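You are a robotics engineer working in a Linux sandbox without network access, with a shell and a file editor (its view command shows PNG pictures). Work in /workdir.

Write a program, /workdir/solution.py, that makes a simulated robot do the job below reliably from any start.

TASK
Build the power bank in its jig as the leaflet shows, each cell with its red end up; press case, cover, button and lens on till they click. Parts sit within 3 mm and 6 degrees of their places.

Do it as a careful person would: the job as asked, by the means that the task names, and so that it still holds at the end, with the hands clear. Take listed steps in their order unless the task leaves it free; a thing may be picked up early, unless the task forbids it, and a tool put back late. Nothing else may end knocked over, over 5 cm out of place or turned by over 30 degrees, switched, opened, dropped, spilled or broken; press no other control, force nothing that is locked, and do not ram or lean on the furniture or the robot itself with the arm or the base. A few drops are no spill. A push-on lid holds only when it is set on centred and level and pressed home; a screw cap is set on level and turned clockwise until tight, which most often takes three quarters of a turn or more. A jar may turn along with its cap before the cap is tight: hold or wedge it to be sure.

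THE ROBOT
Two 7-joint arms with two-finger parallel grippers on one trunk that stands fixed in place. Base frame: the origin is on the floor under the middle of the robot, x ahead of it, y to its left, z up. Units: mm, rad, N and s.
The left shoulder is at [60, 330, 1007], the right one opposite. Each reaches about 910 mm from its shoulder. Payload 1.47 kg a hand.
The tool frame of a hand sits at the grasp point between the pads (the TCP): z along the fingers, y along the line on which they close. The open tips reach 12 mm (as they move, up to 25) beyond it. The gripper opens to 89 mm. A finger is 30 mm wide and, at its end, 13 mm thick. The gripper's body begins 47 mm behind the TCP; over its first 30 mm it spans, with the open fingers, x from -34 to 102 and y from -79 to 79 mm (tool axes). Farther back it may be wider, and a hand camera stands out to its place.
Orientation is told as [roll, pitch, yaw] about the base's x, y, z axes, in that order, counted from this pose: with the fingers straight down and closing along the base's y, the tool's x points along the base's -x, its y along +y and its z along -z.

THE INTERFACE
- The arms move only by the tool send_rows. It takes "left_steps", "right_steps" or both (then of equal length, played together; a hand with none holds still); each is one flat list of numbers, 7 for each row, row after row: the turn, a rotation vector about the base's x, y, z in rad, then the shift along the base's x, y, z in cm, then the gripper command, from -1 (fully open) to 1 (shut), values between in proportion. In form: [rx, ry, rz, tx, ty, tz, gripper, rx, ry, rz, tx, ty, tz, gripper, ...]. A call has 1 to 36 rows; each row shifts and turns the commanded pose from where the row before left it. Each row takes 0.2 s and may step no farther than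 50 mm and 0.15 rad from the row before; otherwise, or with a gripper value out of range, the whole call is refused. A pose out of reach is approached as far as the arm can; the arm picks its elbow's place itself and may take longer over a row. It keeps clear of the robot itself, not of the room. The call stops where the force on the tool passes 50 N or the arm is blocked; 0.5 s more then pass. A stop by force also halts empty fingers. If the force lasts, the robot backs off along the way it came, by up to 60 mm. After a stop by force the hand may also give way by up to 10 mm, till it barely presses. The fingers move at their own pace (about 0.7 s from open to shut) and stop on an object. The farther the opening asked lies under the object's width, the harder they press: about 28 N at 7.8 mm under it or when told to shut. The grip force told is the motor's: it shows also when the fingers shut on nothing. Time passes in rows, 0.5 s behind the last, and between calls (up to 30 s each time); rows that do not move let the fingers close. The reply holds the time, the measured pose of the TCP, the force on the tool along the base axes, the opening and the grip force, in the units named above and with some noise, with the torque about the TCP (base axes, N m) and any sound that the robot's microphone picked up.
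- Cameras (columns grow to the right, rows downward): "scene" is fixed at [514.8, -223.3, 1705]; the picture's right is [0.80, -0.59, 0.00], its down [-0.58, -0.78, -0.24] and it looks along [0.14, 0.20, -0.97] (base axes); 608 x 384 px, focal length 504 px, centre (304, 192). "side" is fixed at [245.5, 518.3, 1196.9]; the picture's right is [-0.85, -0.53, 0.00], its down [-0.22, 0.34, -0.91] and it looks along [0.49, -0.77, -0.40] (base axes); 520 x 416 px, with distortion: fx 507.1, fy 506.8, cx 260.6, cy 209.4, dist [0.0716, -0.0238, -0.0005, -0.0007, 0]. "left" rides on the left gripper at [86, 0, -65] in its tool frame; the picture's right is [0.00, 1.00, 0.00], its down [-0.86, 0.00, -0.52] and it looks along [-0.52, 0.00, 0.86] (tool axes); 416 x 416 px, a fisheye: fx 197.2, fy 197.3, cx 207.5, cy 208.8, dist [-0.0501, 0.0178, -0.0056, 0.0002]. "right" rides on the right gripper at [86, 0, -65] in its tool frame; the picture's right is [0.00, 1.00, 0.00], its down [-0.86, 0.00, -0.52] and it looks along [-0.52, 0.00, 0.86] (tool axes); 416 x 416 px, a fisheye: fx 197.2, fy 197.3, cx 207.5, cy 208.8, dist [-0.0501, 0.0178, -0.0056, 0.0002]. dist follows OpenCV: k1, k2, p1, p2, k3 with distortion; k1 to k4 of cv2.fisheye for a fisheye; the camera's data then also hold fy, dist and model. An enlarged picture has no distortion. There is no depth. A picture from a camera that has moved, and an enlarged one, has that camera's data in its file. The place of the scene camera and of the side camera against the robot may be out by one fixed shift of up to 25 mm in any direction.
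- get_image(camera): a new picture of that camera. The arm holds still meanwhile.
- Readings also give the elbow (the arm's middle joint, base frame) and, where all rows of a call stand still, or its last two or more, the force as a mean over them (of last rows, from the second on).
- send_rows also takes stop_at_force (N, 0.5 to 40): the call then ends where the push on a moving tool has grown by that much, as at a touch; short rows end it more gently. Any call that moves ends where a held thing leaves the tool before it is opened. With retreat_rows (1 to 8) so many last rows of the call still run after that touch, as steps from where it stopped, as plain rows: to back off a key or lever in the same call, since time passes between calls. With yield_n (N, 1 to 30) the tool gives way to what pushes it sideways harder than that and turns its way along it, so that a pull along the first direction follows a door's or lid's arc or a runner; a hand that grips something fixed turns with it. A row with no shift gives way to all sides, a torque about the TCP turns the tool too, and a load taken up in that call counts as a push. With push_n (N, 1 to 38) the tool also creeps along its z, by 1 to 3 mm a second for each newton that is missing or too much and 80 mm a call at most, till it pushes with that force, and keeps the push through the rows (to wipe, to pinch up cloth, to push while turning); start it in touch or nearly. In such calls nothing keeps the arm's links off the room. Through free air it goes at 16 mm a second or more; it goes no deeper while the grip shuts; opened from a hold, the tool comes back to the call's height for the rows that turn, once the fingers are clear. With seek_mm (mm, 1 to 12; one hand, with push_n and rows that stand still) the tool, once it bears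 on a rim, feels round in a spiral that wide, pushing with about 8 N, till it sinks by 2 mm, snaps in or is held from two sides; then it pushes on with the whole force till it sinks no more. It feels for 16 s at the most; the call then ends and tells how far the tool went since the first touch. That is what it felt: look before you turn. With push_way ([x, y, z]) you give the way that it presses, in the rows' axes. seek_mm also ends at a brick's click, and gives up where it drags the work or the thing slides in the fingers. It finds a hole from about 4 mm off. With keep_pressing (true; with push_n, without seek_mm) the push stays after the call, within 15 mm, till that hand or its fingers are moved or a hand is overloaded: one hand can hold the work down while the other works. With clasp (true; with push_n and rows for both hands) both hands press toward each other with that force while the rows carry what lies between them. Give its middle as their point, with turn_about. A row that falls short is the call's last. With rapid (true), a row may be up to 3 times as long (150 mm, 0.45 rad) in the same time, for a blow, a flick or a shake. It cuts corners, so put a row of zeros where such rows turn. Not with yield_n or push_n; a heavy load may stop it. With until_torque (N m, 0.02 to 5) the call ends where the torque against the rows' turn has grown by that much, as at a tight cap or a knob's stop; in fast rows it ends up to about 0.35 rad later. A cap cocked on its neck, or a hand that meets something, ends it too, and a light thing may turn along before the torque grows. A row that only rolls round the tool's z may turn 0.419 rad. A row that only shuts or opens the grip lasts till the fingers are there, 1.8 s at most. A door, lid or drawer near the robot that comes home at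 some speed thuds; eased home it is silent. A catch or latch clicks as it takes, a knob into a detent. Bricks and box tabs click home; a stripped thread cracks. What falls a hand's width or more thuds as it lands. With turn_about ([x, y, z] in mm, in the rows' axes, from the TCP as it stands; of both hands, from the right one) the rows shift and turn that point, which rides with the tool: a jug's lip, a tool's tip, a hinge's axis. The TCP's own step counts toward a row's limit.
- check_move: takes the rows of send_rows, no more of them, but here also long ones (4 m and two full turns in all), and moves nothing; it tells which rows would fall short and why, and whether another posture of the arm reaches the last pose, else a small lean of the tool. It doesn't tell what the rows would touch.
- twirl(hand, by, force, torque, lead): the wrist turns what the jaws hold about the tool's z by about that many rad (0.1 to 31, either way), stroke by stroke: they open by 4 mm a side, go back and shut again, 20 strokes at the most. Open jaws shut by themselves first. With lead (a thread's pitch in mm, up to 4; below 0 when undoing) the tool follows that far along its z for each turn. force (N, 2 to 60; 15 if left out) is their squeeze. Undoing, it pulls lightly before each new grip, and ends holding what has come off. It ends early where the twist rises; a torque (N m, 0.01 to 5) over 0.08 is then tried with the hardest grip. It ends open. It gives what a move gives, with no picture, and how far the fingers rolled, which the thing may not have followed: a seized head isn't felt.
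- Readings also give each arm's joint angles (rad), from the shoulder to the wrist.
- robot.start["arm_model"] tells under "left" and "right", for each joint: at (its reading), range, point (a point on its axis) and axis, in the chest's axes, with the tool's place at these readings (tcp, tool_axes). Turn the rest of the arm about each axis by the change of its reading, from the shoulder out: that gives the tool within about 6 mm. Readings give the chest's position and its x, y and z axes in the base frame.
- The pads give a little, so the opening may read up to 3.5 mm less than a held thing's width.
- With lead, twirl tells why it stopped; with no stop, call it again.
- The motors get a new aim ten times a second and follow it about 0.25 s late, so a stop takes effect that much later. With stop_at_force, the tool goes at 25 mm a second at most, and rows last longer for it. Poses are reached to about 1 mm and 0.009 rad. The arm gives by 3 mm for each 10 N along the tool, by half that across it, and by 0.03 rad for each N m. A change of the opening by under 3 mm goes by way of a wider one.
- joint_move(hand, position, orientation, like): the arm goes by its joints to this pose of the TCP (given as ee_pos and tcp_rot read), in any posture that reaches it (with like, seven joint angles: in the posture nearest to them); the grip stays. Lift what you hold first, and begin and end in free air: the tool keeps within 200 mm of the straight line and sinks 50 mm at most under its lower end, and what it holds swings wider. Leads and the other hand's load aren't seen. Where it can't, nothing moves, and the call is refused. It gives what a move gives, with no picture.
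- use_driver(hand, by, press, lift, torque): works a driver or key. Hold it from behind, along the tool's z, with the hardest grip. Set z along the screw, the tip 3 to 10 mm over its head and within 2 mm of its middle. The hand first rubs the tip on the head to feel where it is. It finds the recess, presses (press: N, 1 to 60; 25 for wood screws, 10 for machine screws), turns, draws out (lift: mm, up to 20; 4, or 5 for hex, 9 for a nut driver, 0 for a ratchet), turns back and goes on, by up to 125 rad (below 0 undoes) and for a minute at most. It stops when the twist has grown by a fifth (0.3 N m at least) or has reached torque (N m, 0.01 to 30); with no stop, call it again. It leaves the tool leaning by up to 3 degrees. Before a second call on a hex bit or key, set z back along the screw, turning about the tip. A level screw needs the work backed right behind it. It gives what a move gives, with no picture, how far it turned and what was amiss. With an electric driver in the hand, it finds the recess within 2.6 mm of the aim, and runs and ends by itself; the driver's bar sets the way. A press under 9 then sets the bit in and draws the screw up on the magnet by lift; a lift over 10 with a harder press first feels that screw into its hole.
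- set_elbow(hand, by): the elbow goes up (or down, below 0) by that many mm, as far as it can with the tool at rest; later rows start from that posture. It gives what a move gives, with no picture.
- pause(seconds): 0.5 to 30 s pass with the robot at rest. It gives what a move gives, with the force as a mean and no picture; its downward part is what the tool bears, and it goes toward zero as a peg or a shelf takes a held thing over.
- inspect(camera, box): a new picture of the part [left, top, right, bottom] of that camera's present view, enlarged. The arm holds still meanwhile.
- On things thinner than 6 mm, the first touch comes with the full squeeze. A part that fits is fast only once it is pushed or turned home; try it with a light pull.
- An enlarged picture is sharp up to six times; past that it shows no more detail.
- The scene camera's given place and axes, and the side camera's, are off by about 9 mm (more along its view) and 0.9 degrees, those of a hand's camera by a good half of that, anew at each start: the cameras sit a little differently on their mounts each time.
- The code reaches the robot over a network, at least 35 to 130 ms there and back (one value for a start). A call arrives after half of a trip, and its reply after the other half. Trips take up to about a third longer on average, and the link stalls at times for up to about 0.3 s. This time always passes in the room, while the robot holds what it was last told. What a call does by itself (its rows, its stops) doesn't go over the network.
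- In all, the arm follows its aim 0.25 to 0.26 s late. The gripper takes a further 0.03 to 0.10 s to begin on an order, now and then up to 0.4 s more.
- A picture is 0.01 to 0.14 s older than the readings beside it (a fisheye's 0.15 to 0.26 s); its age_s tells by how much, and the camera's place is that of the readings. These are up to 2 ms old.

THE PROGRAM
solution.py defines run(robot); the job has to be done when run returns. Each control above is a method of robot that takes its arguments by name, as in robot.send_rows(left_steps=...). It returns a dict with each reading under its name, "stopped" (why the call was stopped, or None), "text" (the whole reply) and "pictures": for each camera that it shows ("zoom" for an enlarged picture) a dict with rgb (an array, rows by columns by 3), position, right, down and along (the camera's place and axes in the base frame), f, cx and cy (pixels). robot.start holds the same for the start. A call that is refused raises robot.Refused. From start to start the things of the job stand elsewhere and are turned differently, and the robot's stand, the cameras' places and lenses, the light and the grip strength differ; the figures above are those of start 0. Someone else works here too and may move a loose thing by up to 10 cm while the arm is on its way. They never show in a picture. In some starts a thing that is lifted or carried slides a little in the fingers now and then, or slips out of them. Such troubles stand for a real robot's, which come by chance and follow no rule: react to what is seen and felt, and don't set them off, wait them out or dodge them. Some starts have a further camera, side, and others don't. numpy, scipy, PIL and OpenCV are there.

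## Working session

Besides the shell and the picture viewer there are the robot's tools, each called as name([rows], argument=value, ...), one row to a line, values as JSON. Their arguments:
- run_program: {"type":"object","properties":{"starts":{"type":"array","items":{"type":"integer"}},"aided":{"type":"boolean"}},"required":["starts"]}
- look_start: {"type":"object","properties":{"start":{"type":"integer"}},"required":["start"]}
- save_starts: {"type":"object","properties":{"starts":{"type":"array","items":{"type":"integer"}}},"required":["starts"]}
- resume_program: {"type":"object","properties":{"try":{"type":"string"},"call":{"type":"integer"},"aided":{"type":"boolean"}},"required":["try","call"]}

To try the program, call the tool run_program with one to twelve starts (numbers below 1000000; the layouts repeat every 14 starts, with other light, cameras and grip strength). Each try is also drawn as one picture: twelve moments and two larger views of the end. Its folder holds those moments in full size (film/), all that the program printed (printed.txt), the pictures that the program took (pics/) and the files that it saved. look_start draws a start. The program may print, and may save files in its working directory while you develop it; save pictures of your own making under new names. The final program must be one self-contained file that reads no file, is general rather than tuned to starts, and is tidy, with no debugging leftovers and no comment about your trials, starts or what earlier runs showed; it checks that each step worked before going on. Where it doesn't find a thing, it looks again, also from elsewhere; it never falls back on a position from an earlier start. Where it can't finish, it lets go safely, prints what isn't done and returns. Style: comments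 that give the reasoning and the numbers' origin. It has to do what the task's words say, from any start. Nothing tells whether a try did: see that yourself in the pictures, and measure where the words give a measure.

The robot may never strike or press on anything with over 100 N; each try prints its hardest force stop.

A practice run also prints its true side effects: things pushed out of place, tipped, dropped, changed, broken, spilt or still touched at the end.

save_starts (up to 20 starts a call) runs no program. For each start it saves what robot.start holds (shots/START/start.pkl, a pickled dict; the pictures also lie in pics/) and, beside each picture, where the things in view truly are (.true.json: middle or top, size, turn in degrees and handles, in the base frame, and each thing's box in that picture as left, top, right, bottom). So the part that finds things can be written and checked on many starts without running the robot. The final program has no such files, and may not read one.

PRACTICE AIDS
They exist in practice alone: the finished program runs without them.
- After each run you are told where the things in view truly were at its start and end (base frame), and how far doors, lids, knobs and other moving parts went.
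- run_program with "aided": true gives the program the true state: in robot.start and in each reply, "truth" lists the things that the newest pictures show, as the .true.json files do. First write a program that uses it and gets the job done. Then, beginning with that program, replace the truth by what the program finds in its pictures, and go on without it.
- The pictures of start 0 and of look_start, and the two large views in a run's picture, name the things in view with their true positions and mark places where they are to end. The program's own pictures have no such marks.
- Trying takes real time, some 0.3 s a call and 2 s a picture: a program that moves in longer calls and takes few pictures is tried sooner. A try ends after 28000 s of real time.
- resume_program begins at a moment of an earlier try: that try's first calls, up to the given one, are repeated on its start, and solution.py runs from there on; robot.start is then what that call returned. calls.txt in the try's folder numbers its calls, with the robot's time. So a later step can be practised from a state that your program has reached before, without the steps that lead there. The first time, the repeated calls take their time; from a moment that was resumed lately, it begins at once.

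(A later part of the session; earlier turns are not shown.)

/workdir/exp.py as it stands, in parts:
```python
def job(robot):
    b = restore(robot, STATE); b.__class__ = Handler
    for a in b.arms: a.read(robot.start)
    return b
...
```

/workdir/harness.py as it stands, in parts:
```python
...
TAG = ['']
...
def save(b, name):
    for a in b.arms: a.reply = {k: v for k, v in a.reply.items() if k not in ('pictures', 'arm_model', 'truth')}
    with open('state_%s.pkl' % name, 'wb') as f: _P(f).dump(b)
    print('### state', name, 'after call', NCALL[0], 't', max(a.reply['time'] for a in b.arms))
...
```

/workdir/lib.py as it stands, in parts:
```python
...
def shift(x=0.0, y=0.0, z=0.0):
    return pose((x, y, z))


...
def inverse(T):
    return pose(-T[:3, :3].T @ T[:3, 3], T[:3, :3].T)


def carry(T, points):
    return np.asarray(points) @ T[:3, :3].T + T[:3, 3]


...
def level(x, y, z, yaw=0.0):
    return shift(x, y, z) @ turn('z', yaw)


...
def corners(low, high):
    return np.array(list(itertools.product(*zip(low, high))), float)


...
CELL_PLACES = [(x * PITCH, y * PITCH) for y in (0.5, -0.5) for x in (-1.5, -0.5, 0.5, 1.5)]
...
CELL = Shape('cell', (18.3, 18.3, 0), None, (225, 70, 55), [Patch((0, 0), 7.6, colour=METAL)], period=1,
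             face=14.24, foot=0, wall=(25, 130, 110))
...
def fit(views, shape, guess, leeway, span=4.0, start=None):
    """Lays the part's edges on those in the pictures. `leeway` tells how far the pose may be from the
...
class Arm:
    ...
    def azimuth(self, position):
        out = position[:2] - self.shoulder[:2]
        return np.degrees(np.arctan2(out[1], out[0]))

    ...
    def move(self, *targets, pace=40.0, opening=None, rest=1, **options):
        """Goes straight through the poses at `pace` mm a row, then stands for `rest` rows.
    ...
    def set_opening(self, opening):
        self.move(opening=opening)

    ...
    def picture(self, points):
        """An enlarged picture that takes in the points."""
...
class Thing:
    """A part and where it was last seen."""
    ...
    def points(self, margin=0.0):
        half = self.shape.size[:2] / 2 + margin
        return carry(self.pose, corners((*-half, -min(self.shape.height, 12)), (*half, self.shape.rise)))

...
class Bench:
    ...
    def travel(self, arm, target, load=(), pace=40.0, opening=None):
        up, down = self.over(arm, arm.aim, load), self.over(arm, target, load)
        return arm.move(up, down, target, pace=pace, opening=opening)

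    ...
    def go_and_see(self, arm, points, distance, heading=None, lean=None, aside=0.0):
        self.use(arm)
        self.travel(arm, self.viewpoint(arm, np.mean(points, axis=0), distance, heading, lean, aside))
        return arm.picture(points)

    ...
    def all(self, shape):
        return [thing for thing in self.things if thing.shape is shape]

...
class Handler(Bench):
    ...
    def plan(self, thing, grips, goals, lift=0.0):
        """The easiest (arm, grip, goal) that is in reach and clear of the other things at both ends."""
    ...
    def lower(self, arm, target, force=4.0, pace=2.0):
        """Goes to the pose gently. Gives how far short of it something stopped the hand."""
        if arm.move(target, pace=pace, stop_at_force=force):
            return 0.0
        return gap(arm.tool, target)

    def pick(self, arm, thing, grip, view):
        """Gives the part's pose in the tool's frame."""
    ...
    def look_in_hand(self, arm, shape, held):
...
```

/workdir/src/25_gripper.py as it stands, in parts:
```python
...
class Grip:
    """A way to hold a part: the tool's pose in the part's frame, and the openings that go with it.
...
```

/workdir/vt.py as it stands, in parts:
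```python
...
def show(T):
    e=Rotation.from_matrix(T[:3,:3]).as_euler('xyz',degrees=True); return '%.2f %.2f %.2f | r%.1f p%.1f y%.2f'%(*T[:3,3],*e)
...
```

```bash
cd /workdir && cat src/40_bench.py src/50_handling.py
```

```text
# --------------------------------------------------------------------------------------- bench

class Thing:
    """A part and where it was last seen."""

    def __init__(self, shape, T):
        self.shape, self.pose = shape, T

    @property
    def place(self):
        return self.pose[:3, 3]

    def points(self, margin=0.0):
        half = self.shape.size[:2] / 2 + margin
        return carry(self.pose, corners((*-half, -min(self.shape.height, 12)), (*half, self.shape.rise)))

    def distance(self, points):
        """How far the points are from it. The hand comes from above, so it reaches down to the mat."""
        local = carry(inverse(self.pose), points)
        return np.maximum(self.shape.body.distance(local[:, :2]), local[:, 2] - self.shape.rise)


def leeway(shape):
    """How a part may lie on the bench, for `fit`: only the plates may be askew, or at another height."""
    if shape in PLATES:
        return 6, 6, 5, 15, 8, 10
    return 6, 6, 2.5 if shape is CELL else 0.3, 0.2, 0.2, 10 if shape.period > 1 else 0.1


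def around(centre, half, height=0.0):
    return np.asarray(centre) + corners((-half, -half, -height), (half, half, 0))


class Bench:
    """Finds the parts and keeps track of them."""

    def __init__(self, robot):
        self.robot = robot
        self.right, self.left = self.arms = Arm(robot, 'right'), Arm(robot, 'left')
        self.mat = 740.0     # a usual bench height, only till the cameras have measured it
        self.middle = None   # of the mat
        self.things = []     # what lies on the mat, or is in the way there
        self.active = None

    # -- getting about

    def use(self, arm):
        """Only one arm is over the bench at a time."""
        if self.active not in (None, arm):
            self.park(self.active)
        self.active = arm

    def park(self, arm):
        place = np.r_[arm.shoulder[:2] + (340, 90 * arm.sign), self.mat + 230]
        self.travel(arm, tool_pose(place, arm.azimuth(place) + np.clip(wrap(arm.heading()), -100, 100)))

    def over(self, arm, T, load=()):
        """The pose raised till the hand and its load pass over everything: nothing on the mat, nor the
        finished power bank, is higher than 100 mm."""
        hand = np.vstack([corners(*box) for box in hand_boxes(arm.grip)] + list(load))
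        return shift(z=max(0.0, self.mat + 112 - carry(T, hand)[:, 2].min())) @ T

    def travel(self, arm, target, load=(), pace=40.0, opening=None):
        up, down = self.over(arm, arm.aim, load), self.over(arm, target, load)
        return arm.move(up, down, target, pace=pace, opening=opening)

    def viewpoint(self, arm, spot, distance, heading=None, lean=None, aside=0.0):
        """A pose in reach whose camera is about `distance` from the spot and looks down on it as squarely
        as can be, with the hand turned as little as can be from `heading`."""
        azimuth = arm.azimuth(spot)
        heading = arm.heading() if heading is None else heading
        options = []
        for twist in (wrap(heading - azimuth), *range(-120, 121, 20)):
            for tilt in range(0, 50, 5) if lean is None else (lean,):
                # The camera looks 31 degrees toward the fingers, which hide what lies beyond about 35.
                for angle in np.radians((0, 10, 20)):
                    sight = (86 - distance * np.sin(angle), aside, distance * np.cos(angle) - 65)
                    T = tool_pose(spot, azimuth + twist, lean_toward(azimuth, tilt)) @ shift(*-np.array(sight))
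                    T = self.over(arm, T)
                    if abs(arm.bearing(T)[0] - arm.azimuth(T[:3, 3])) <= arm.TWIST:
                        slant = np.degrees(np.arccos(unit((T @ arm.mount)[:3, 3] - spot)[2]))
                        cost = slant + 0.6 * tilt - 1.1 * np.degrees(angle) + 0.4 * abs(azimuth + twist - heading)
                        options.append((cost + 20 * max(0.0, arm.stretch(T) - arm.LONGEST + 3), T))
        return min(options, key=lambda option: option[0])[1]

    def go_and_see(self, arm, points, distance, heading=None, lean=None, aside=0.0):
        self.use(arm)
        self.travel(arm, self.viewpoint(arm, np.mean(points, axis=0), distance, heading, lean, aside))
        return arm.picture(points)

    # -- the first look round

    def find_mat(self):
        """The pink mat's middle, from the scene camera; good to some 50 mm."""
        view = View(self.robot.start['pictures']['scene'])
        pink = likeness(tones(cv2.blur(view.rgb, (3, 3))), tones(MAT), 0.08, 0.7) > 0.4
        labels, count = ndimage.label(ndimage.binary_closing(ndimage.binary_opening(pink), iterations=4))
        if not count:
            return np.r_[self.right.shoulder[0] + 600, 0, self.mat]
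        pixels = np.argwhere(labels == np.bincount(labels.ravel())[1:].argmax() + 1)[:, ::-1]
        return np.percentile(view.on_plane(pixels, self.mat), [2, 98], axis=0).mean(0)

    def find_cells(self, middle):
        best = []
        for step in ((0, 0), (0, -90), (0, 90), (-80, 0), (80, 0)):
            centre = middle + (*step, LIES[CELL])
            view = self.go_and_see(self.right, around(centre, 140), 290, self.right.azimuth(centre) + 90)
            found = [T[:3, 3] for score, T in search(view, CELL, centre, 170, count=8) if score > 0.5]
            best = max(best, found, key=len)
            if len(best) == 8:
                break
        if len(best) < 4:
            raise Failure('the cells were not found')
        return np.array(best)

    def calibrate(self, arm, tops):
        """Finds how the camera sits on the hand, from the cells' red ends seen with the hand turned and
        leaned in several ways: only the true mounting makes all the pictures agree."""
        centre = tops.mean(0)
        azimuth, side = arm.azimuth(centre), -arm.sign
        points = np.vstack([around(top, 25) for top in tops])
        views = [self.go_and_see(arm, points, distance, azimuth + side * twist, lean, aside) for twist, distance, lean, aside in (
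            (115, 170, None, 60), (90, 170, 35, -60), (30, 260, None, 0), (0, 160, 20, 70), (0, 160, 20, -70),
            (-50, 150, None, 0), (-90, 190, 35, 60), (-120, 170, None, -60))]
        return arm.calibrate(views, tops)

    def all(self, shape):
        return [thing for thing in self.things if thing.shape is shape]

    def scan(self, view, shapes, centre, reach):
        """Looks for each of the shapes in one picture and adds what it finds to the things. Parts are
        alike in size, so the best matches get their places first. Gives the shapes not found."""
        found = [(score, T, shape) for shape in dict.fromkeys(shapes)
                 for score, T in search(view, shape, np.r_[centre[:2], self.mat + LIES[shape]], reach,
                                        count=12 if shape is CELL else 6)]
        missing = list(shapes)
        for score, T, shape in sorted(found, key=lambda item: -item[0]):
            if shape in missing and score > 0.42 and not self.taken(T):
                exact, quality = fit([view], shape, T, leeway(shape), span=4 if shape.period > 1 else 2)
                if score + 0.4 * quality > 0.72:
                    self.things.append(Thing(shape, exact if quality > 0.5 else T))
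                    missing.remove(shape)
        return missing

    def taken(self, T):
        """Whether a known part lies at that place."""
        return any(thing.shape in LIES and thing.shape.body.distance(carry(inverse(thing.pose), T[:3, 3])[:2]) < 4
                   for thing in self.things)

    def survey(self, shapes, near=None):
        """Finds the shapes: first round `near`, then over the whole mat, then quarter by quarter."""
        areas = [] if near is None else [(near, 130, 280, None)]
        areas += [(self.middle, 230, 390, 0)]
        areas += [(self.middle + (x, y, 0), 130, 280, twist) for twist in (0, 100)
                  for x, y in ((-75, -120), (75, -120), (75, 120), (-75, 120))]
        for centre, reach, distance, twist in areas:
            centre = np.r_[centre[:2], self.mat]
            arm = self.nearer(centre) if reach < 200 else self.right
            heading = None if twist is None else arm.azimuth(centre) + twist
            shapes = self.scan(self.go_and_see(arm, around(centre, reach), distance, heading), shapes, centre, reach)
            if not shapes:
                return
        raise Failure('not found: ' + ', '.join(shape.name for shape in shapes))

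    def nearer(self, place):
        return min(self.arms, key=lambda arm: norm(place - arm.shoulder))

    def first_look(self):
        self.middle = self.find_mat()
        self.park(self.left)
        tops = self.calibrate(self.left, self.calibrate(self.right, self.find_cells(self.middle)))
        self.mat = np.median(tops[:, 2]) - LIES[CELL]
        self.things = [Thing(CELL, shift(*top)) for top in tops]
        self.survey([shape for shape in LIES if shape is not CELL] + [CELL] * (8 - len(tops)))
        self.things += [Thing(COLLAR, shift(*cell.place[:2], self.mat + 16)) for cell in self.all(CELL)]

    # -- close looks

    def measure(self, thing, views, reach=0.0):
        """Takes the thing's pose from the pictures, if they show it about where it was."""
        shape, guess = thing.shape, thing.pose
        if reach:
            yaws = yaw_of(guess) + np.arange(-15, 16, 7.5) if shape.period > 1 else (0,)
            matches = search(views[-1], shape, np.r_[guess[:2, 3], self.mat + LIES[shape]], reach, yaws)
            if not matches or matches[0][0] < 0.35:
                return False
            guess = matches[0][1]
        rest = level(*guess[:2, 3], self.mat + LIES[shape], yaw_of(guess))
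        exact, quality = fit(views, shape, rest, leeway(shape), span=4 if shape.period > 1 else 2, start=guess)
        if quality > 0.5:
            thing.pose = exact
        return quality > 0.5

    def locate(self, thing, arm=None):
        """Measures a loose part from above; if it has gone, finds it again. Gives the picture."""
        for attempt in range(4):
            eye = arm or self.nearer(thing.place)
            heading = None if attempt % 2 == 0 else eye.azimuth(thing.place) + 70 * np.sign(eye.azimuth(thing.place) - eye.heading())
            view = self.go_and_see(eye, thing.points(14), 170, heading)
            if self.measure(thing, [view], reach=12):
                return view
            self.refind(thing)
        raise Failure(f'the {thing.shape.name} could not be measured')

    def refind(self, thing):
        self.things.remove(thing)
        self.survey([thing.shape], thing.place)
        thing.pose = self.things.pop().pose
        self.things.append(thing)

    def clearance(self, T, opening, but=()):
        """How near the hand at that pose comes to the things."""
        points = carry(T, hand_points(round(opening)))
        points = points[points[:, 2] < self.mat + 115]
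        return min((thing.distance(points).min() for thing in self.things if thing not in but and len(points)), default=50.0)


# ------------------------------------------------------------------------------------ handling

class Handler(Bench):
    """Picks parts up and sets them down."""

    def plan(self, thing, grips, goals, lift=0.0):
        """The easiest (arm, grip, goal) that is in reach and clear of the other things at both ends."""
        options = []
        for grip, arm in itertools.product(grips, self.arms):
            pick = thing.pose @ grip.pose
            tips = carry(pick, hand_points(round(grip.width)))[:, 2].min()
            pick = shift(z=max(0.0, self.mat - tips)) @ pick
            if not (arm.reaches(pick) and arm.reaches(shift(z=35) @ pick)) or tips < self.mat - 1:
                continue
            for goal in goals:
                place = goal @ grip.pose
                if arm.reaches(place) and arm.reaches(shift(z=30 + lift) @ place):
                    cost = grip.cost + (8 if arm is not self.active else 0) + 0.1 * abs(arm.bearing(pick)[0] - arm.bearing(place)[0])
                    cost += 0.5 * max(0.0, arm.stretch(pick) - 625)
                    options.append((cost, arm, grip, goal, pick))
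        best = None
        for cost, arm, grip, goal, pick in sorted(options, key=lambda option: option[0]):
            if best and cost > best[0]:
                break
            room = min(self.clearance(pick, grip.open, but=[thing]), self.clearance(pick, grip.width, but=[thing]))
            cost += 6 * max(0.0, 6 - room)
            if room > 1 and (not best or cost < best[0]):
                best = (cost, arm, grip, goal)
        return best and best[1:]

    def lower(self, arm, target, force=4.0, pace=2.0):
        """Goes to the pose gently. Gives how far short of it something stopped the hand."""
        if arm.move(target, pace=pace, stop_at_force=force):
            return 0.0
        return gap(arm.tool, target)

    def pick(self, arm, thing, grip, view):
        """Gives the part's pose in the tool's frame."""
        self.use(arm)
        hover = shift(z=grip.depth + thing.shape.rise + 10)
        self.travel(arm, hover @ thing.pose @ grip.pose, opening=grip.open)
        views = ([view] if view else []) + [arm.picture(thing.points(8))]
        before = thing.pose
        print('  remeasure', self.measure(thing, views), (thing.pose - before)[:3, 3])
        target = thing.pose @ grip.pose
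        arm.move(shift(z=grip.depth + thing.shape.rise + 2) @ target, pace=5)
        short = self.lower(arm, target)
        print('  lowered: short', short, 'err', (arm.tool - target)[:3, 3])
        arm.set_opening(grip.shut)
        print('  closed', arm.opening, arm.squeeze, arm.force)
        held = inverse(arm.tool) @ thing.pose
        self.things.remove(thing)
        ok = arm.move(shift(z=15) @ arm.aim, pace=5)
        print('  lifted', ok, arm.opening, arm.squeeze, arm.reply['stopped'])
        return held

    def look_in_hand(self, arm, shape, held):
        thing = Thing(shape, arm.tool @ held)
        view = arm.picture(thing.points(8))
        give = (4, 4, 2, 8, 8, 6) if shape.period > 1 else (3, 3, 1, 0.1, 0.1, 0.1)
        exact, quality = fit([view], shape, view.tool @ held, give)
        new = inverse(view.tool) @ exact
        d = six_of(inverse(held) @ new)
        print('  in hand q %.2f' % quality, d[:3], np.degrees(d[3:]))
        return new, quality

    def load(self, shape, held):
        half = shape.size[:2] / 2
        return [carry(held, corners((*-half, -(65 if shape is CELL else shape.height)), (*half, 0)))]
```

```bash
cd /workdir && cat build.sh bx.sh harness.py exp.py d1.py d2.py vt.py sv.py mont.py; ls runs/012_start0 runs/011_start0; cat runs/012_start0/printed.txt; tail -30 runs/012_start0/calls.txt
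```

```text
#!/bin/bash
# build.sh [devfile [statefile]]: lib.py = library; solution.py = library (+ dev harness + devfile (+ STATE blob))
cd /workdir
cat src/*.py > lib.py
if [ -n "$1" ]; then cat lib.py harness.py "$1" > solution.py; else cp lib.py solution.py; fi
if [ -n "$2" ]; then echo "STATE = '$(base64 -w0 $2)'" >> solution.py; fi
python3 -c "import ast;ast.parse(open('solution.py').read())"
#!/bin/bash
cd /workdir; cat exp.py $1 > /tmp/dev_cat.py; ./build.sh /tmp/dev_cat.py $2

# ======================= DEV HARNESS =======================
import pickle, time, os, traceback
np.set_printoptions(precision=2, suppress=True, linewidth=170)
LOG = []
def show(T):
    e = Rotation.from_matrix(T[:3, :3]).as_euler('xyz', degrees=True); return '%.2f %.2f %.2f|r%.1f p%.1f y%.1f' % (*T[:3, 3], *e)
TAG = ['']
NCALL = [0]
_picture = Arm.picture
def _pic(self, points):
    v = _picture(self, points)
    v.id = len(LOG)
    LOG.append(dict(id=v.id, tag=TAG[0], side=self.side, rgb=v.rgb.astype(np.uint8), camera=v.camera, f=v.f, centre=v.centre, tool=v.tool,
                    opening=v.opening, gains=v.gains, time=self.reply['time'], call=NCALL[0]))
    with open('views.pkl', 'ab') as f: pickle.dump(LOG[-1], f)
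    return v
Arm.picture = _pic
class Spy:
    def __init__(s, r): s.r = r; s.start = r.start; s.Refused = r.Refused
    def __getattr__(s, k):
        f = getattr(s.r, k)
        def g(**kw):
            NCALL[0] += 1
            r = f(**kw)
            if 'sound' in r.get('text', '').lower() or any('sound' in kk for kk in r): print('   [call %d t=%s] SOUND' % (NCALL[0], r.get('time')), {kk: r[kk] for kk in r if 'sound' in kk} or r['text'][-200:])
            return r
        return g
_move = Arm.move
MOVES = []
def _mv(self, *t, **kw):
    ok = _move(self, *t, **kw)
    if t:
        e = self.tool[:3, 3] - t[-1][:3, 3]
        with open('moves.txt', 'a') as f:
            print(NCALL[0], self.reply['time'], self.side, 'to', t[-1][:3, 3], 'err', e, 'rot %.2f' % np.degrees(norm(six_of(inverse(t[-1]) @ self.tool)[3:])), 'w', self.opening, 'F', self.force, 'str %.0f' % self.stretch(t[-1]), 'q', self.reply[self.side + '_joint angles'], kw, self.reply['stopped'], file=f)
        if not ok and not kw.get('stop_at_force'): print('   !! move fell short', self.side, t[-1][:3, 3], e, self.reply['stopped'])
    return ok
Arm.move = _mv
def truth(robot, name):
    return [t for t in robot.start.get('truth', []) if t['name'] == name]
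import base64, zlib
SHAPES = {k: v for k, v in globals().items() if isinstance(v, Shape)}
class _P(pickle.Pickler):
    def persistent_id(s, o):
        if isinstance(o, Shape): return [k for k, v in SHAPES.items() if v is o][0]
        if isinstance(o, Spy): return 'ROBOT'
        if isinstance(o, type) and o.__name__ in globals() and globals()[o.__name__] is o and o.__module__ == Arm.__module__: return 'C:' + o.__name__
def save(b, name):
    for a in b.arms: a.reply = {k: v for k, v in a.reply.items() if k not in ('pictures', 'arm_model', 'truth')}
    with open('state_%s.pkl' % name, 'wb') as f: _P(f).dump(b)
    print('### state', name, 'after call', NCALL[0], 't', max(a.reply['time'] for a in b.arms))
def restore(robot, blob):
    import io
    spy = Spy(robot)
    class U(pickle.Unpickler):
        def persistent_load(s, k): return spy if k == 'ROBOT' else globals()[k[2:]] if k.startswith('C:') else SHAPES[k]
    return U(io.BytesIO(base64.b64decode(blob))).load()
_fit = fit
def fit(views, shape, guess, leeway, **kw):
    T, q = _fit(views, shape, guess, leeway, **kw)
    if not (shape is CELL and tuple(leeway[:3]) == (3, 3, 2)):
        with open('fits.pkl', 'ab') as f: pickle.dump(dict(views=[v.id for v in views], shape=[k for k, v in SHAPES.items() if v is shape][0], guess=guess, leeway=leeway, kw=kw, T=T, q=q), f)
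    return T, q

def job(robot):
    b = restore(robot, STATE); b.__class__ = Handler
    for a in b.arms: a.read(robot.start)
    return b
def both(T): return [T, T @ turn('z', 180)]
def across(width, depth, squeeze, headings=(0, 180), pitches=range(-45, 46, 5), at=(0, 0), **kw):
    return [Grip(at, h, p, width, depth, squeeze, **kw) for h in headings for p in pitches]
def onjig(b, z):
    J = b.all(JIG)[0].pose; y = yaw_of(J); y = y if abs(wrap(y + 90)) < 90 else y + 180
    return level(*J[:2, 3], b.mat + z, y)
def transfer(b, thing, grips, goals, floor, above, push=0.0, locate=True, verify=True):
    name = thing.shape.name; TAG[0] = name; print('==', name)
    view = b.locate(thing) if locate else None
    plan = b.plan(thing, grips, goals)
    if not plan: print('NO PLAN'); return
    arm, grip, goal = plan
    print('  plan', arm.side, 'pitch', grip.pitch, 'heading %.0f' % arm.bearing(thing.pose @ grip.pose)[0], show(thing.pose))
    held = b.pick(arm, thing, grip, view)
    load = b.load(thing.shape, held)
    ok = b.travel(arm, b.over(arm, goal @ inverse(held), load), load, pace=30)
    print('  carried', ok, arm.opening, arm.squeeze, arm.reply['stopped'])
    new, q = b.look_in_hand(arm, thing.shape, held)
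    if q > 0.5: held = new
    place = goal @ inverse(held)
    tips = carry(place, hand_points(round(grip.width)))[:, 2].min()
    up = max(-push, b.mat + floor + 0.8 - tips)
    arm.move(shift(z=max(up + 3, above + 3)) @ place, pace=15)
    short = b.lower(arm, shift(z=up) @ place)
    print('  set: up %.1f short %.1f' % (up, short), 'part at', (arm.tool @ held - goal)[:3, 3], 'F', arm.force, 'w', arm.opening)
    arm.picture(Thing(thing.shape, arm.tool @ held).points(12))
    arm.set_opening(grip.open)
    arm.move(shift(z=25) @ arm.aim, pace=8)
    thing.pose = goal
    if verify: return check(b, arm, thing, goal)
def check(b, arm, thing, goal):
    view = b.go_and_see(arm, thing.points(10), 150)
    T, q = fit([view], thing.shape, goal, (3, 3, 4, 8, 6, 4) if thing.shape.period > 1 else (3, 3, 4, .1, .1, .1))
    d = six_of(inverse(goal) @ T); print('  check q %.2f' % q, d[:3], np.degrees(d[3:]), 'z over mat %.1f' % (T[2, 3] - b.mat))
    return T

def run(robot):
    b = Bench(Spy(robot)); t = time.time()
    b.first_look(); print('mat', b.mat, 'real', time.time() - t)
    save(b, 'look')
    for th in list(b.things):
        if th.shape in (CELL, COLLAR): continue
        TAG[0] = th.shape.name; T0 = th.pose
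        b.locate(th); print('%-20s' % th.shape.name, show(th.pose), 'survey off %.1f' % gap(T0, th.pose))
    print('real', time.time() - t)
    save(b, 'located')

def run(robot):
    b = job(robot)
    transfer(b, b.all(BLUE)[0], across(44.3, 4.5, 3.0), both(onjig(b, 13.0)), 19.6, 9)
    save(b, 'blue')
    G = transfer(b, b.all(GREY)[0], across(45.3, 10, 5.0), both(onjig(b, 35.2)), 19.6, 9, push=1.5)
    b.G = G
    save(b, 'grey')
from lib import *
import pickle, time, json, sys
from PIL import Image, ImageDraw
np.set_printoptions(precision=2,suppress=True,linewidth=170)
def overlay(view,shape,T,span=1.0,k=2,gamma=0.7):
    im=Image.fromarray((255*(np.clip(view.rgb*view.gains,0,255)/255)**gamma).astype(np.uint8)); im=im.resize((im.width*k,im.height*k),Image.BICUBIC); d=ImageDraw.Draw(im)
    e=find_edges(view,shape,T,span)
    if e:
        P,px,ac,w=e; m=view.project(carry(T,P)); miss=((m-px)*ac).sum(1)
        for a,b,ww,mm in zip((m+.5)*k-.5,(px+.5)*k-.5,w,miss):
            c=(0,255,0) if ww>0.25 and abs(mm)<0.25 else (255,255,0) if ww>0.25 and abs(mm)<0.5 else (255,0,255) if ww>0.25 else (0,200,255)
            d.ellipse([a[0]-1,a[1]-1,a[0]+1,a[1]+1],fill=c)
            if ww>0.25: d.line([*a,*b],fill=c)
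    return im
def sheet(ims,cols,out='/tmp/a.png',size=None):
    if size: ims=[i.resize((size,int(size*i.height/i.width)),Image.LANCZOS) for i in ims]
    w=max(i.width for i in ims); h=max(i.height for i in ims); W=Image.new('RGB',(w*cols,h*((len(ims)+cols-1)//cols)))
    for j,i in enumerate(ims): W.paste(i,((j%cols)*w,(j//cols)*h))
    W.save(out)
def show(T):
    e=Rotation.from_matrix(T[:3,:3]).as_euler('xyz',degrees=True); return '%.2f %.2f %.2f | r%.1f p%.1f y%.2f'%(*T[:3,3],*e)
def rundir(run):
    import glob
    a=str(run).split('.'); return sorted(glob.glob(f'runs/{int(a[0]):03d}_'+(f'start{a[1]}' if len(a)>1 else '*'))+(glob.glob(f'runs/{int(a[0]):03d}_start{a[1]}_*') if len(a)>1 else []))[0]
def fits(run):
    out=[]
    with open(rundir(run)+'/fits.pkl','rb') as f:
        while True:
            try: out.append(pickle.load(f))
            except EOFError: return out
def load(run):
    import glob
    d=rundir(run); out=[]
    with open(d+'/views.pkl','rb') as f:
        while True:
            try: l=pickle.load(f)
            except EOFError: break
            v=View.__new__(View); v.__dict__.update(l); v.rgb=l['rgb'].astype(np.float32); out.append(v)
    return out
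def img(v,gamma=0.8,text=True):
    im=Image.fromarray((255*(v.rgb/255)**gamma).astype(np.uint8))
    if text: ImageDraw.Draw(im).text((3,3),f'{v.id} {v.tag} {v.side[0]} c{v.call}',fill=(0,255,255))
    return im
# sv.py run cols ids/tags... : sheet of views -> /tmp/a.png
from vt import *
V=load(sys.argv[1]); sel=[]
for a in sys.argv[3:]:
    if a.lstrip('-').isdigit(): sel.append(V[int(a)])
    elif ':' in a: i,j=a.split(':'); sel+=V[int(i) if i else None:int(j) if j else None]
    else: sel+=[v for v in V if v.tag.startswith(a)]
sheet([img(v) for v in sel],int(sys.argv[2]))
import sys
from PIL import Image
out=sys.argv[1]; cols=int(sys.argv[2]); fs=sys.argv[3:]
ims=[Image.open(f).convert('RGB') for f in fs]
w=max(i.width for i in ims); h=max(i.height for i in ims)
W=Image.new('RGB',(w*cols,h*((len(ims)+cols-1)//cols)))
for j,im in enumerate(ims): W.paste(im,((j%cols)*w,(j//cols)*h))
W.save(out)
runs/011_start0:
calls.txt
film
film.png
fits.pkl
moves.txt
pics
printed.txt
solution.py
state_located.pkl
state_look.pkl
views.pkl

runs/012_start0:
calls.txt
film
film.png
fits.pkl
moves.txt
pics
printed.txt
solution.py
state_blue.pkl
state_grey.pkl
views.pkl
== blue contact plate
  plan left pitch 0 heading 96 573.13 60.64 746.15|r-0.0 p-0.2 y96.1
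  remeasure True [-0.04 -0.01 -0.22]
  lowered: short 0.0 err [ 0.26 -0.13 -0.23]
  closed 44.7 9.1 [ 0.2 -0.3 -0.6]
  lifted True 44.7 9.6 None
  carried True 44.7 9.0 None
  in hand q 1.00 [-0.07 -0.29 -0.83] [-1.1   0.03 -0.01]
  set: up 12.0 short 0.0 part at [ 0.43 -0.66 12.26] F [-0.1  0.2  0.7] w 44.7
  check q 1.00 [-1.07 -0.97  0.29] [-0.14  0.3  -0.07] z over mat 13.3
### state blue after call 22 t 230.5
== grey cell spacer
  plan right pitch 0 heading 88 592.71 -288.88 758.85|r-0.0 p0.0 y88.3
  remeasure True [ 0.26 -0.17  0.58]
  lowered: short 0.0 err [ 0.24  0.03 -0.11]
  closed 45.7 17.2 [ 1.2  0.2 -0.2]
  lifted True 45.7 16.6 None
  carried True 45.7 16.8 None
  in hand q 0.47 [-0.72 -0.3  -0.26] [-0.39 -0.03  0.  ]
  set: up -1.5 short 1.9 part at [-0.21  0.72  0.3 ] F [ 1.  -0.5  0.6] w 45.7
  check q 0.82 [ 0.82 -0.29  0.64] [-0.47  0.73  0.2 ] z over mat 35.8
### state grey after call 45 t 266.9
116 224.5 s pause
117 224.5 s inspect
118 226.0 s send_rows
119 227.5 s send_rows
120 229.5 s send_rows
121 230.5 s pause
122 230.6 s inspect
123 235.1 s send_rows
124 238.1 s send_rows
125 239.2 s pause
126 239.2 s inspect
127 244.8 s send_rows
128 245.8 s pause
129 245.8 s inspect
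130 247.4 s send_rows
131 249.3 s send_rows
132 250.3 s send_rows
133 251.6 s send_rows
134 254.6 s send_rows
135 255.6 s pause
136 255.7 s inspect
137 257.8 s send_rows
138 260.2 s send_rows
139 261.3 s pause
140 261.3 s inspect
141 262.5 s send_rows
142 264.0 s send_rows
143 265.8 s send_rows
144 266.9 s pause
145 266.9 s inspect
```

View /workdir/start0/pics/000_scene.png

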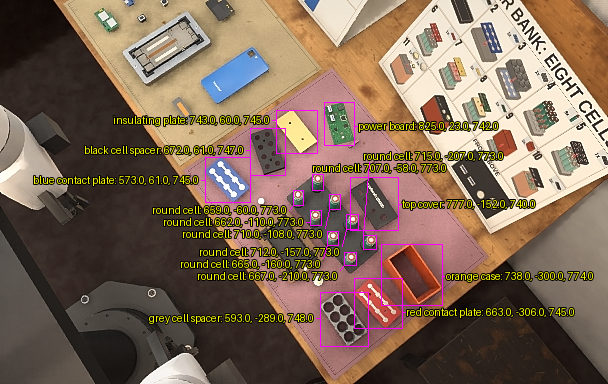

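```bash
cd /workdir && cat > d3.py <<'EOF'

def run(robot):
    b = job(robot)
    G = b.G
    grips = [Grip((0, 0), h, p, 18.3, 9, 6.0, room=6) for h in range(0, 360, 30) for p in (0, -5, 5, -10, 10, -15, 15)]
    for k, at in enumerate(CELL_PLACES):
        TAG[0] = 'cell%d' % k
        spot = carry(G, (*at, 0))
        goals = [level(*spot[:2], b.mat + 78.3, y) for y in range(0, 360, 30)]
        thing = min(b.all(CELL), key=lambda c: c.place[0] + 0.2 * c.place[1])
        t0 = time.time()
        arm, grip, goal = b.plan(thing, grips, goals, lift=70)
        print('== cell', k, arm.side, grip.pitch, show(thing.pose), 'plan s %.1f' % (time.time() - t0))
        held = b.pick(arm, thing, grip, None)
        arm.move(shift(z=10) @ arm.aim, pace=10, rest=0)
        load = b.load(CELL, held)
        ok = b.travel(arm, shift(z=26) @ goal @ inverse(held), load, pace=30)
        print('  carried', ok, arm.opening, arm.squeeze, arm.reply['stopped'])
        new, q = b.look_in_hand(arm, CELL, held)
        if k < 2: arm.picture(carry(arm.tool @ held, corners((-20, -20, -75), (20, 20, 0))))
        if q > 0.5: held = new
        place = goal @ inverse(held)
        short = b.lower(arm, shift(z=10.5) @ place, force=6)
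        print('  set: short %.1f' % short, 'part at', (arm.tool @ held - goal)[:3, 3], 'F', arm.force, 'w', arm.opening, arm.reply['stopped'])
        if short > 5:
            arm.move(rest=3, push_n=8, seek_mm=4); print(arm.reply['text'])
            short = b.lower(arm, shift(z=10.5 + place[2, 3] - arm.aim[2, 3]) @ arm.aim, force=6)
            print('  set2: short %.1f' % short, 'part at', (arm.tool @ held - goal)[:3, 3], 'F', arm.force)
        arm.set_opening(grip.open)
        arm.move(shift(z=20) @ arm.aim, pace=10)
        view = arm.picture(Thing(CELL, goal).points(25))
        T, q = fit([view], CELL, goal, (3, 3, 0.5, .1, .1, .1), span=2)
        print('  check q %.2f' % q, (T - goal)[:3, 3])
    tops = [carry(G, (*at, 0)) for at in CELL_PLACES]
    pts = carry(shift(z=43) @ G, corners((-55, -35, 0), (55, 35, 0)))
    views = [b.go_and_see(arm, pts, 150, arm.azimuth(G[:3, 3]) + tw) for tw in (90, -90)]
    out = []
    for t in tops:
        T, q = fit(views, CELL, shift(*t[:2], b.mat + 78.3), (3, 3, 3, .1, .1, .1), span=2); out.append(T[:3, 3])
        print(q, carry(inverse(G), T[:3, 3]), T[2, 3] - b.mat)
    b.tops = np.array(out)
    save(b, 'cells')
EOF
./bx.sh d3.py runs/012_start0/state_grey.pkl
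```

```text
(no output)
```

resume_program(try="012_start0", call=145)

```text
start 0: the program ran to its end; ended at 459 s after 139 calls; force stops 0; side effects: none; picture: runs/013_start0/film.png
truly, at the start (base frame, mm): blue contact plate middle [573.0, 61.0, 745.0], turned -84.0 degrees; grey cell spacer middle [593.0, -289.0, 748.0], turned -92.0 degrees; round cell middle [707.0, -58.0, 773.0], turned -87.0 degrees; round cell middle [710.0, -108.0, 773.0], turned -87.0 degrees; round cell middle [712.0, -157.0, 773.0], turned -87.0 degrees; round cell middle [715.0, -207.0, 773.0], turned -87.0 degrees; round cell middle [659.0, -60.0, 773.0], turned -87.0 degrees; round cell middle [662.0, -110.0, 773.0], turned -87.0 degrees; round cell middle [665.0, -160.0, 773.0], turned -87.0 degrees; round cell middle [667.0, -210.0, 773.0], turned -87.0 degrees; black cell spacer middle [672.0, 61.0, 747.0], turned -107.0 degrees; red contact plate middle [663.0, -306.0, 745.0], turned -85.0 degrees; insulating plate middle [743.0, 60.0, 745.0], turned -90.0 degrees; power board middle [825.0, 23.0, 742.0], turned -112.0 degrees; orange case middle [738.0, -300.0, 774.0], turned -94.0 degrees; top cover middle [777.0, -152.0, 740.0], turned -95.0 degrees
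truly, at the end (base frame, mm): blue contact plate middle [592.0, -118.0, 750.0], turned -91.0 degrees; grey cell spacer middle [591.0, -118.0, 761.0], turned -90.0 degrees; round cell middle [627.0, -88.0, 768.0], turned -36.0 degrees; round cell middle [602.0, -107.0, 783.0], turned -85.0 degrees; round cell middle [602.0, -128.0, 783.0], turned -90.0 degrees; round cell middle [602.0, -150.0, 783.0], turned -85.0 degrees; round cell middle [581.0, -86.0, 783.0], turned -90.0 degrees; round cell middle [581.0, -107.0, 783.0], turned -90.0 degrees; round cell middle [581.0, -129.0, 783.0], turned -85.0 degrees; round cell middle [581.0, -150.0, 783.0], turned -84.0 degrees; black cell spacer middle [672.0, 61.0, 747.0], turned -107.0 degrees; red contact plate middle [663.0, -306.0, 745.0], turned -85.0 degrees; insulating plate middle [743.0, 60.0, 745.0], turned -90.0 degrees; power board middle [825.0, 23.0, 742.0], turned -112.0 degrees; orange case middle [738.0, -300.0, 774.0], turned -94.0 degrees; top cover middle [777.0, -152.0, 740.0], turned -95.0 degrees
 True 18.1 17.0 None
  in hand q 1.00 [0.99 0.48 0.16] [-0.01  0.01 -0.  ]
  set: short 0.0 part at [ 0.4  -0.35 10.95] F [-0.3 -0.3 -0.2] w 18.1 None
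  check q 1.00 [-0.52 -1.28  0.69]
== cell 4 right 0 714.95 -207.31 805.89|r0.0 p0.0 y0.0 plan s 0.4
  remeasure True [0.63 0.73 1.42]
  lowered: short 0.0 err [0.32 0.07 0.78]
  closed 18.2 16.6 [-0.1  0.1 -0.3]
  lifted True 18.2 16.7 None
  carried True 18.2 16.5 None
  in hand q 1.00 [ 0.39 -0.41 -0.03] [0. 0. 0.]
  set: short 0.0 part at [ 0.31  0.33 10.85] F [-0.1 -0.9 -1.1] w 18.2 None
  check q 1.00 [-0.77 -0.39  0.61]
== cell 5 right 0 712.38 -157.38 806.02|r0.0 p0.0 y0.0 plan s 0.5
  remeasure True [1.1  0.22 1.37]
  lowered: short 0.0 err [-0.09  0.65  0.11]
  closed 18.0 16.6 [-0.3  0.3  0. ]
  lifted True 18.0 16.7 None
  carried True 18.0 16.6 None
  in hand q 1.00 [-0.24  0.26 -0.26] [-0. -0.  0.]
  set: short 0.0 part at [-0.3  -0.26 10.89] F [-0.3 -1.  -1.2] w 18.0 None
  check q 1.00 [-0.83 -0.56  0.58]
== cell 6 right 0 709.75 -107.47 806.15|r0.0 p0.0 y0.0 plan s 0.4
  remeasure True [ 0.57 -0.01  0.74]
  lowered: short 0.0 err [-0.42 -0.12  0.01]
  closed 18.5 16.4 [0.  1.1 0.5]
  lifted True 18.5 16.9 None
  carried True 18.5 16.3 None
  in hand q 1.00 [-0.08 -0.19  0.13] [ 0.  0. -0.]
  set: short 0.0 part at [-0.03 -0.41 11.58] F [0.2 0.4 0.1] w 18.5 None
  check q 1.00 [-0.88 -0.08  0.41]
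== cell 7 right 0 707.18 -57.58 806.06|r0.0 p0.0 y0.0 plan s 0.4
   !! move fell short right [707.17 -57.58 841.36] [-8.47 -5.32 32.34] None
  remeasure True [-0.85  0.63  1.85]
   !! move fell short right [706.32 -56.95 835.21] [-5.82 -3.85 21.89] None
  lowered: short 0.0 err [-1.52 -2.55  2.09]
  closed 18.0 15.6 [0.5 0.1 0.1]
   !! move fell short right [705.56 -58.22 840.25] [-1.16 -1.58 -7.55] None
  lifted False 18.0 16.8 None
   !! move fell short right [600.84 -87.58 859.72] [103.16  26.18  -6.42] None
  carried False 18.0 16.5 None
  in hand q 1.00 [-1.61 -2.52  0.11] [ 0.02 -0.01 -0.  ]
  set: short 0.0 part at [0.44 2.86 9.59] F [ 1.7 -0.1 -0.5] w 18.0 None
  check q 0.11 [ 1.24 -2.19  0.06]
1.0 [-33.22  10.8   42.64] 78.8137490074746
1.0 [-11.83  10.71  42.98] 78.879660201663
1.0 [ 9.6  10.67 43.22] 78.84652513788592
1.0 [31.02 10.6  43.44] 78.79301482621713
1.0 [-33.06 -10.39  42.48] 78.82143999060816
1.0 [-11.67 -10.34  42.84] 78.9100150142068
1.0 [  9.75 -10.26  43.1 ] 78.89323860671152
0.5267857142857143 [ 29.3  -17.02  21.59] 57.19374581413808
### state cells after call 139 t 458.6
```

```bash
cd /workdir && head -32 runs/013_start0/printed.txt; tail -22 runs/013_start0/moves.txt | cut -c1-260; python3 sv.py 13 5 0:5 -9:
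```

```text
== cell 0 right 0 667.01 -209.76 805.93|r0.0 p0.0 y0.0 plan s 0.8
  remeasure True [ 0.12 -0.78  1.18]
  lowered: short 0.0 err [ 0.66 -0.35 -0.91]
  closed 18.5 16.0 [0.8 0.2 0.2]
  lifted True 18.5 16.6 None
  carried True 18.5 16.1 None
  in hand q 1.00 [ 0.49 -0.07  0.09] [-0.    0.01 -0.  ]
  set: short 0.0 part at [ 0.1  -0.4  10.67] F [-0.3  0.1 -0.2] w 18.5 None
  check q 1.00 [-0.5  -0.12  0.48]
== cell 1 right 0 664.47 -159.82 805.94|r0.0 p0.0 y0.0 plan s 0.8
  remeasure True [ 0.77 -0.11  1.22]
  lowered: short 0.0 err [-0.05  0.63  0.55]
  closed 18.3 16.3 [-0.4  0.1 -0.3]
  lifted True 18.3 16.6 None
  carried True 18.3 16.4 None
  in hand q 1.00 [-0.18  0.59 -0.11] [-0.01 -0.    0.  ]
  set: short 0.0 part at [ 0.16  0.32 10.82] F [ 0.5  0.8 -0.4] w 18.3 None
  check q 1.00 [-1.59 -0.72  0.41]
== cell 2 right 0 661.91 -109.91 806.09|r0.0 p0.0 y0.0 plan s 0.7
  remeasure True [-0.42  0.81  1.33]
  lowered: short 0.0 err [0.62 0.19 0.68]
  closed 18.1 16.4 [ 0.1 -0.2 -0.3]
  lifted True 18.1 16.1 None
  carried True 18.1 16.5 None
  in hand q 1.00 [0.59 0.59 0.07] [-0.01  0.   -0.  ]
  set: short 0.0 part at [ 0.92 -0.09 11.36] F [-0.4  0.3 -0.6] w 18.1 None
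  check q 1.00 [-0.1  -1.15  0.68]
== cell 3 right 0 659.35 -60.13 806.04|r0.0 p0.0 y0.0 plan s 0.8
  remeasure True [-0.45  1.05  1.59]
  lowered: short 0.0 err [0.8  0.37 1.17]
  closed 18.1 16.9 [-0.5 -0.3 -0.8]
  lifted True 18.1 16.7 None
92 386.9 right to [ 713.43 -157.06  848.78] err [ 0.57 -0.74  0.12] rot 0.06 w 18.0 F [-0.6  0.  -0.1] str 606 q [2.885, -1.112, -2.098, 1.075, -0.909, 1.382, 0.106] {'pace': 10, 'rest': 0} None
93 389.6 right to [ 602.76 -127.38  857.84] err [-0.76  0.68 -1.04] rot 0.12 w 18.0 F [ 0.9 -0.1 -0.7] str 513 q [2.634, -0.855, -1.99, 1.674, -0.838, 1.189, 0.339] {'pace': 30, 'opening': None} None
96 393.1 right to [ 603.   -127.64  842.61] err [-0.3  -0.26  0.39] rot 0.02 w 18.0 F [-0.3 -1.  -1.2] str 510 q [2.641, -0.874, -2.007, 1.681, -0.859, 1.168, 0.346] {'pace': 2.0, 'stop_at_force': 6} None
98 395.2 right to [ 602.96 -127.68  862.66] err [-0.96  0.78  0.34] rot 0.12 w 30.1 F [-0.3  0.8  0.4] str 514 q [2.63, -0.85, -1.979, 1.669, -0.833, 1.203, 0.335] {'pace': 10} None
101 398.7 right to [ 709.76 -107.47  841.45] err [-0.46  1.17 -0.35] rot 0.19 w 30.1 F [ 0.  -0.2 -0.3] str 616 q [3.032, -1.117, -2.199, 0.997, -0.841, 1.363, 0.656] {'pace': 40.0, 'opening': 30.3} None
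104 401.0 right to [ 710.32 -107.48  834.19] err [-0.02  0.38  0.01] rot 0.27 w 30.1 F [ 0.4  0.  -0.3] str 616 q [3.03, -1.127, -2.201, 1.0, -0.846, 1.351, 0.656] {'pace': 5} None
105 402.9 right to [ 710.32 -107.48  823.19] err [-0.42 -0.12  0.01] rot 0.18 w 30.1 F [-0.2 -0.3  0.8] str 615 q [3.023, -1.138, -2.204, 1.016, -0.855, 1.332, 0.663] {'pace': 2.0, 'stop_at_force': 4.0} None
107 405.7 right to [ 710.26 -107.5   838.19] err [-0.26 -0.   -0.39] rot 0.41 w 18.5 F [ 0.1 -0.3 -0.5] str 616 q [3.03, -1.129, -2.192, 0.988, -0.843, 1.367, 0.649] {'pace': 5} None
108 406.5 right to [ 710.22 -107.5   848.13] err [-0.72 -0.8  -0.53] rot 0.35 w 18.5 F [ 0.2  0.5 -1.9] str 618 q [3.03, -1.117, -2.185, 0.979, -0.838, 1.384, 0.646] {'pace': 10, 'rest': 0} None
109 409.3 right to [ 602.34 -106.55  857.44] err [ 0.76 -0.25  1.06] rot 0.11 w 18.5 F [-0.1  0.3 -0.5] str 521 q [2.597, -1.311, -1.56, 1.587, -1.304, 1.576, 1.04] {'pace': 30, 'opening': None} None
112 412.8 right to [ 602.43 -106.36  841.82] err [-0.03 -0.44  1.08] rot 0.11 w 18.5 F [0.2 0.4 0.1] str 518 q [2.592, -1.326, -1.583, 1.602, -1.319, 1.552, 1.047] {'pace': 2.0, 'stop_at_force': 6} None
114 414.9 right to [ 602.42 -106.43  861.98] err [-0.62  0.23  0.02] rot 0.02 w 30.2 F [-0.1 -0.4 -1. ] str 522 q [2.595, -1.299, -1.56, 1.588, -1.292, 1.576, 1.04] {'pace': 10} None
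117 420.8 right to [707.17 -57.58 841.36] err [-8.47 -5.32 32.34] rot 12.29 w 30.2 F [ 0.1  0.3 -0.1] str 631 q [3.067, -1.368, -1.583, 0.846, -1.414, 1.696, -1.625] {'pace': 40.0, 'opening': 30.3} None
120 423.3 right to [706.32 -56.95 835.21] err [-5.82 -3.85 21.89] rot 6.96 w 30.2 F [ 0.5  0.2 -0.8] str 630 q [3.063, -1.393, -1.592, 0.857, -1.424, 1.67, -1.71] {'pace': 5} None
121 427.5 right to [706.32 -56.95 824.21] err [-1.52 -2.55  2.09] rot 0.48 w 30.2 F [-0.6 -0.2 -0.2] str 629 q [3.061, -1.449, -1.587, 0.862, -1.468, 1.632, -1.826] {'pace': 2.0, 'stop_at_force': 4.0} None
123 429.9 right to [705.56 -58.22 840.25] err [-1.16 -1.58 -7.55] rot 0.24 w 18.0 F [ 0.7 -0.8 -1.1] str 629 q [3.063, -1.44, -1.583, 0.859, -1.463, 1.641, -1.827] {'pace': 5} None
124 430.6 right to [704.4 -59.8 842.7] err [ 0.   0.5 -2.8] rot 0.11 w 18.0 F [ 0.   0.2 -0.4] str 627 q [3.068, -1.429, -1.58, 0.85, -1.457, 1.651, -1.831] {'pace': 10, 'rest': 0} None
125 431.4 right to [600.84 -87.58 859.72] err [103.16  26.18  -6.42] rot 0.51 w 18.0 F [ 0.4 -0.6 -1. ] str 525 q [3.056, -1.41, -1.569, 0.86, -1.449, 1.662, -1.829] {'pace': 30, 'opening': None} None
129 444.5 right to [602.46 -85.06 844.11] err [ 0.54  2.86 -0.91] rot 0.32 w 18.0 F [ 1.7 -0.1 -0.5] str 525 q [2.662, -1.363, -1.557, 1.555, -1.36, 1.585, -1.532] {'pace': 2.0, 'stop_at_force': 6} None
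131 446.6 right to [602.73 -83.63 863.65] err [ 0.37  1.53 -0.85] rot 0.16 w 30.5 F [-0.1 -0.3  0.7] str 530 q [2.669, -1.335, -1.536, 1.536, -1.333, 1.611, -1.539] {'pace': 10} None
134 450.3 right to [ 604.84 -149.44  891.83] err [-0.24 -0.16 -1.13] rot 0.36 w 30.5 F [-0.2 -0.6  0.1] str 515 q [2.494, -1.285, -1.491, 1.616, -1.276, 1.635, -0.958] {'pace': 40.0, 'opening': None} None
137 457.6 right to [579.07 -85.01 891.83] err [-0.17  0.21 -1.43] rot 0.24 w 30.5 F [-0.1  0.4  0.5] str 515 q [2.623, -0.993, -1.745, 1.644, -0.997, 1.382, 2.208] {'pace': 40.0, 'opening': None} None
```

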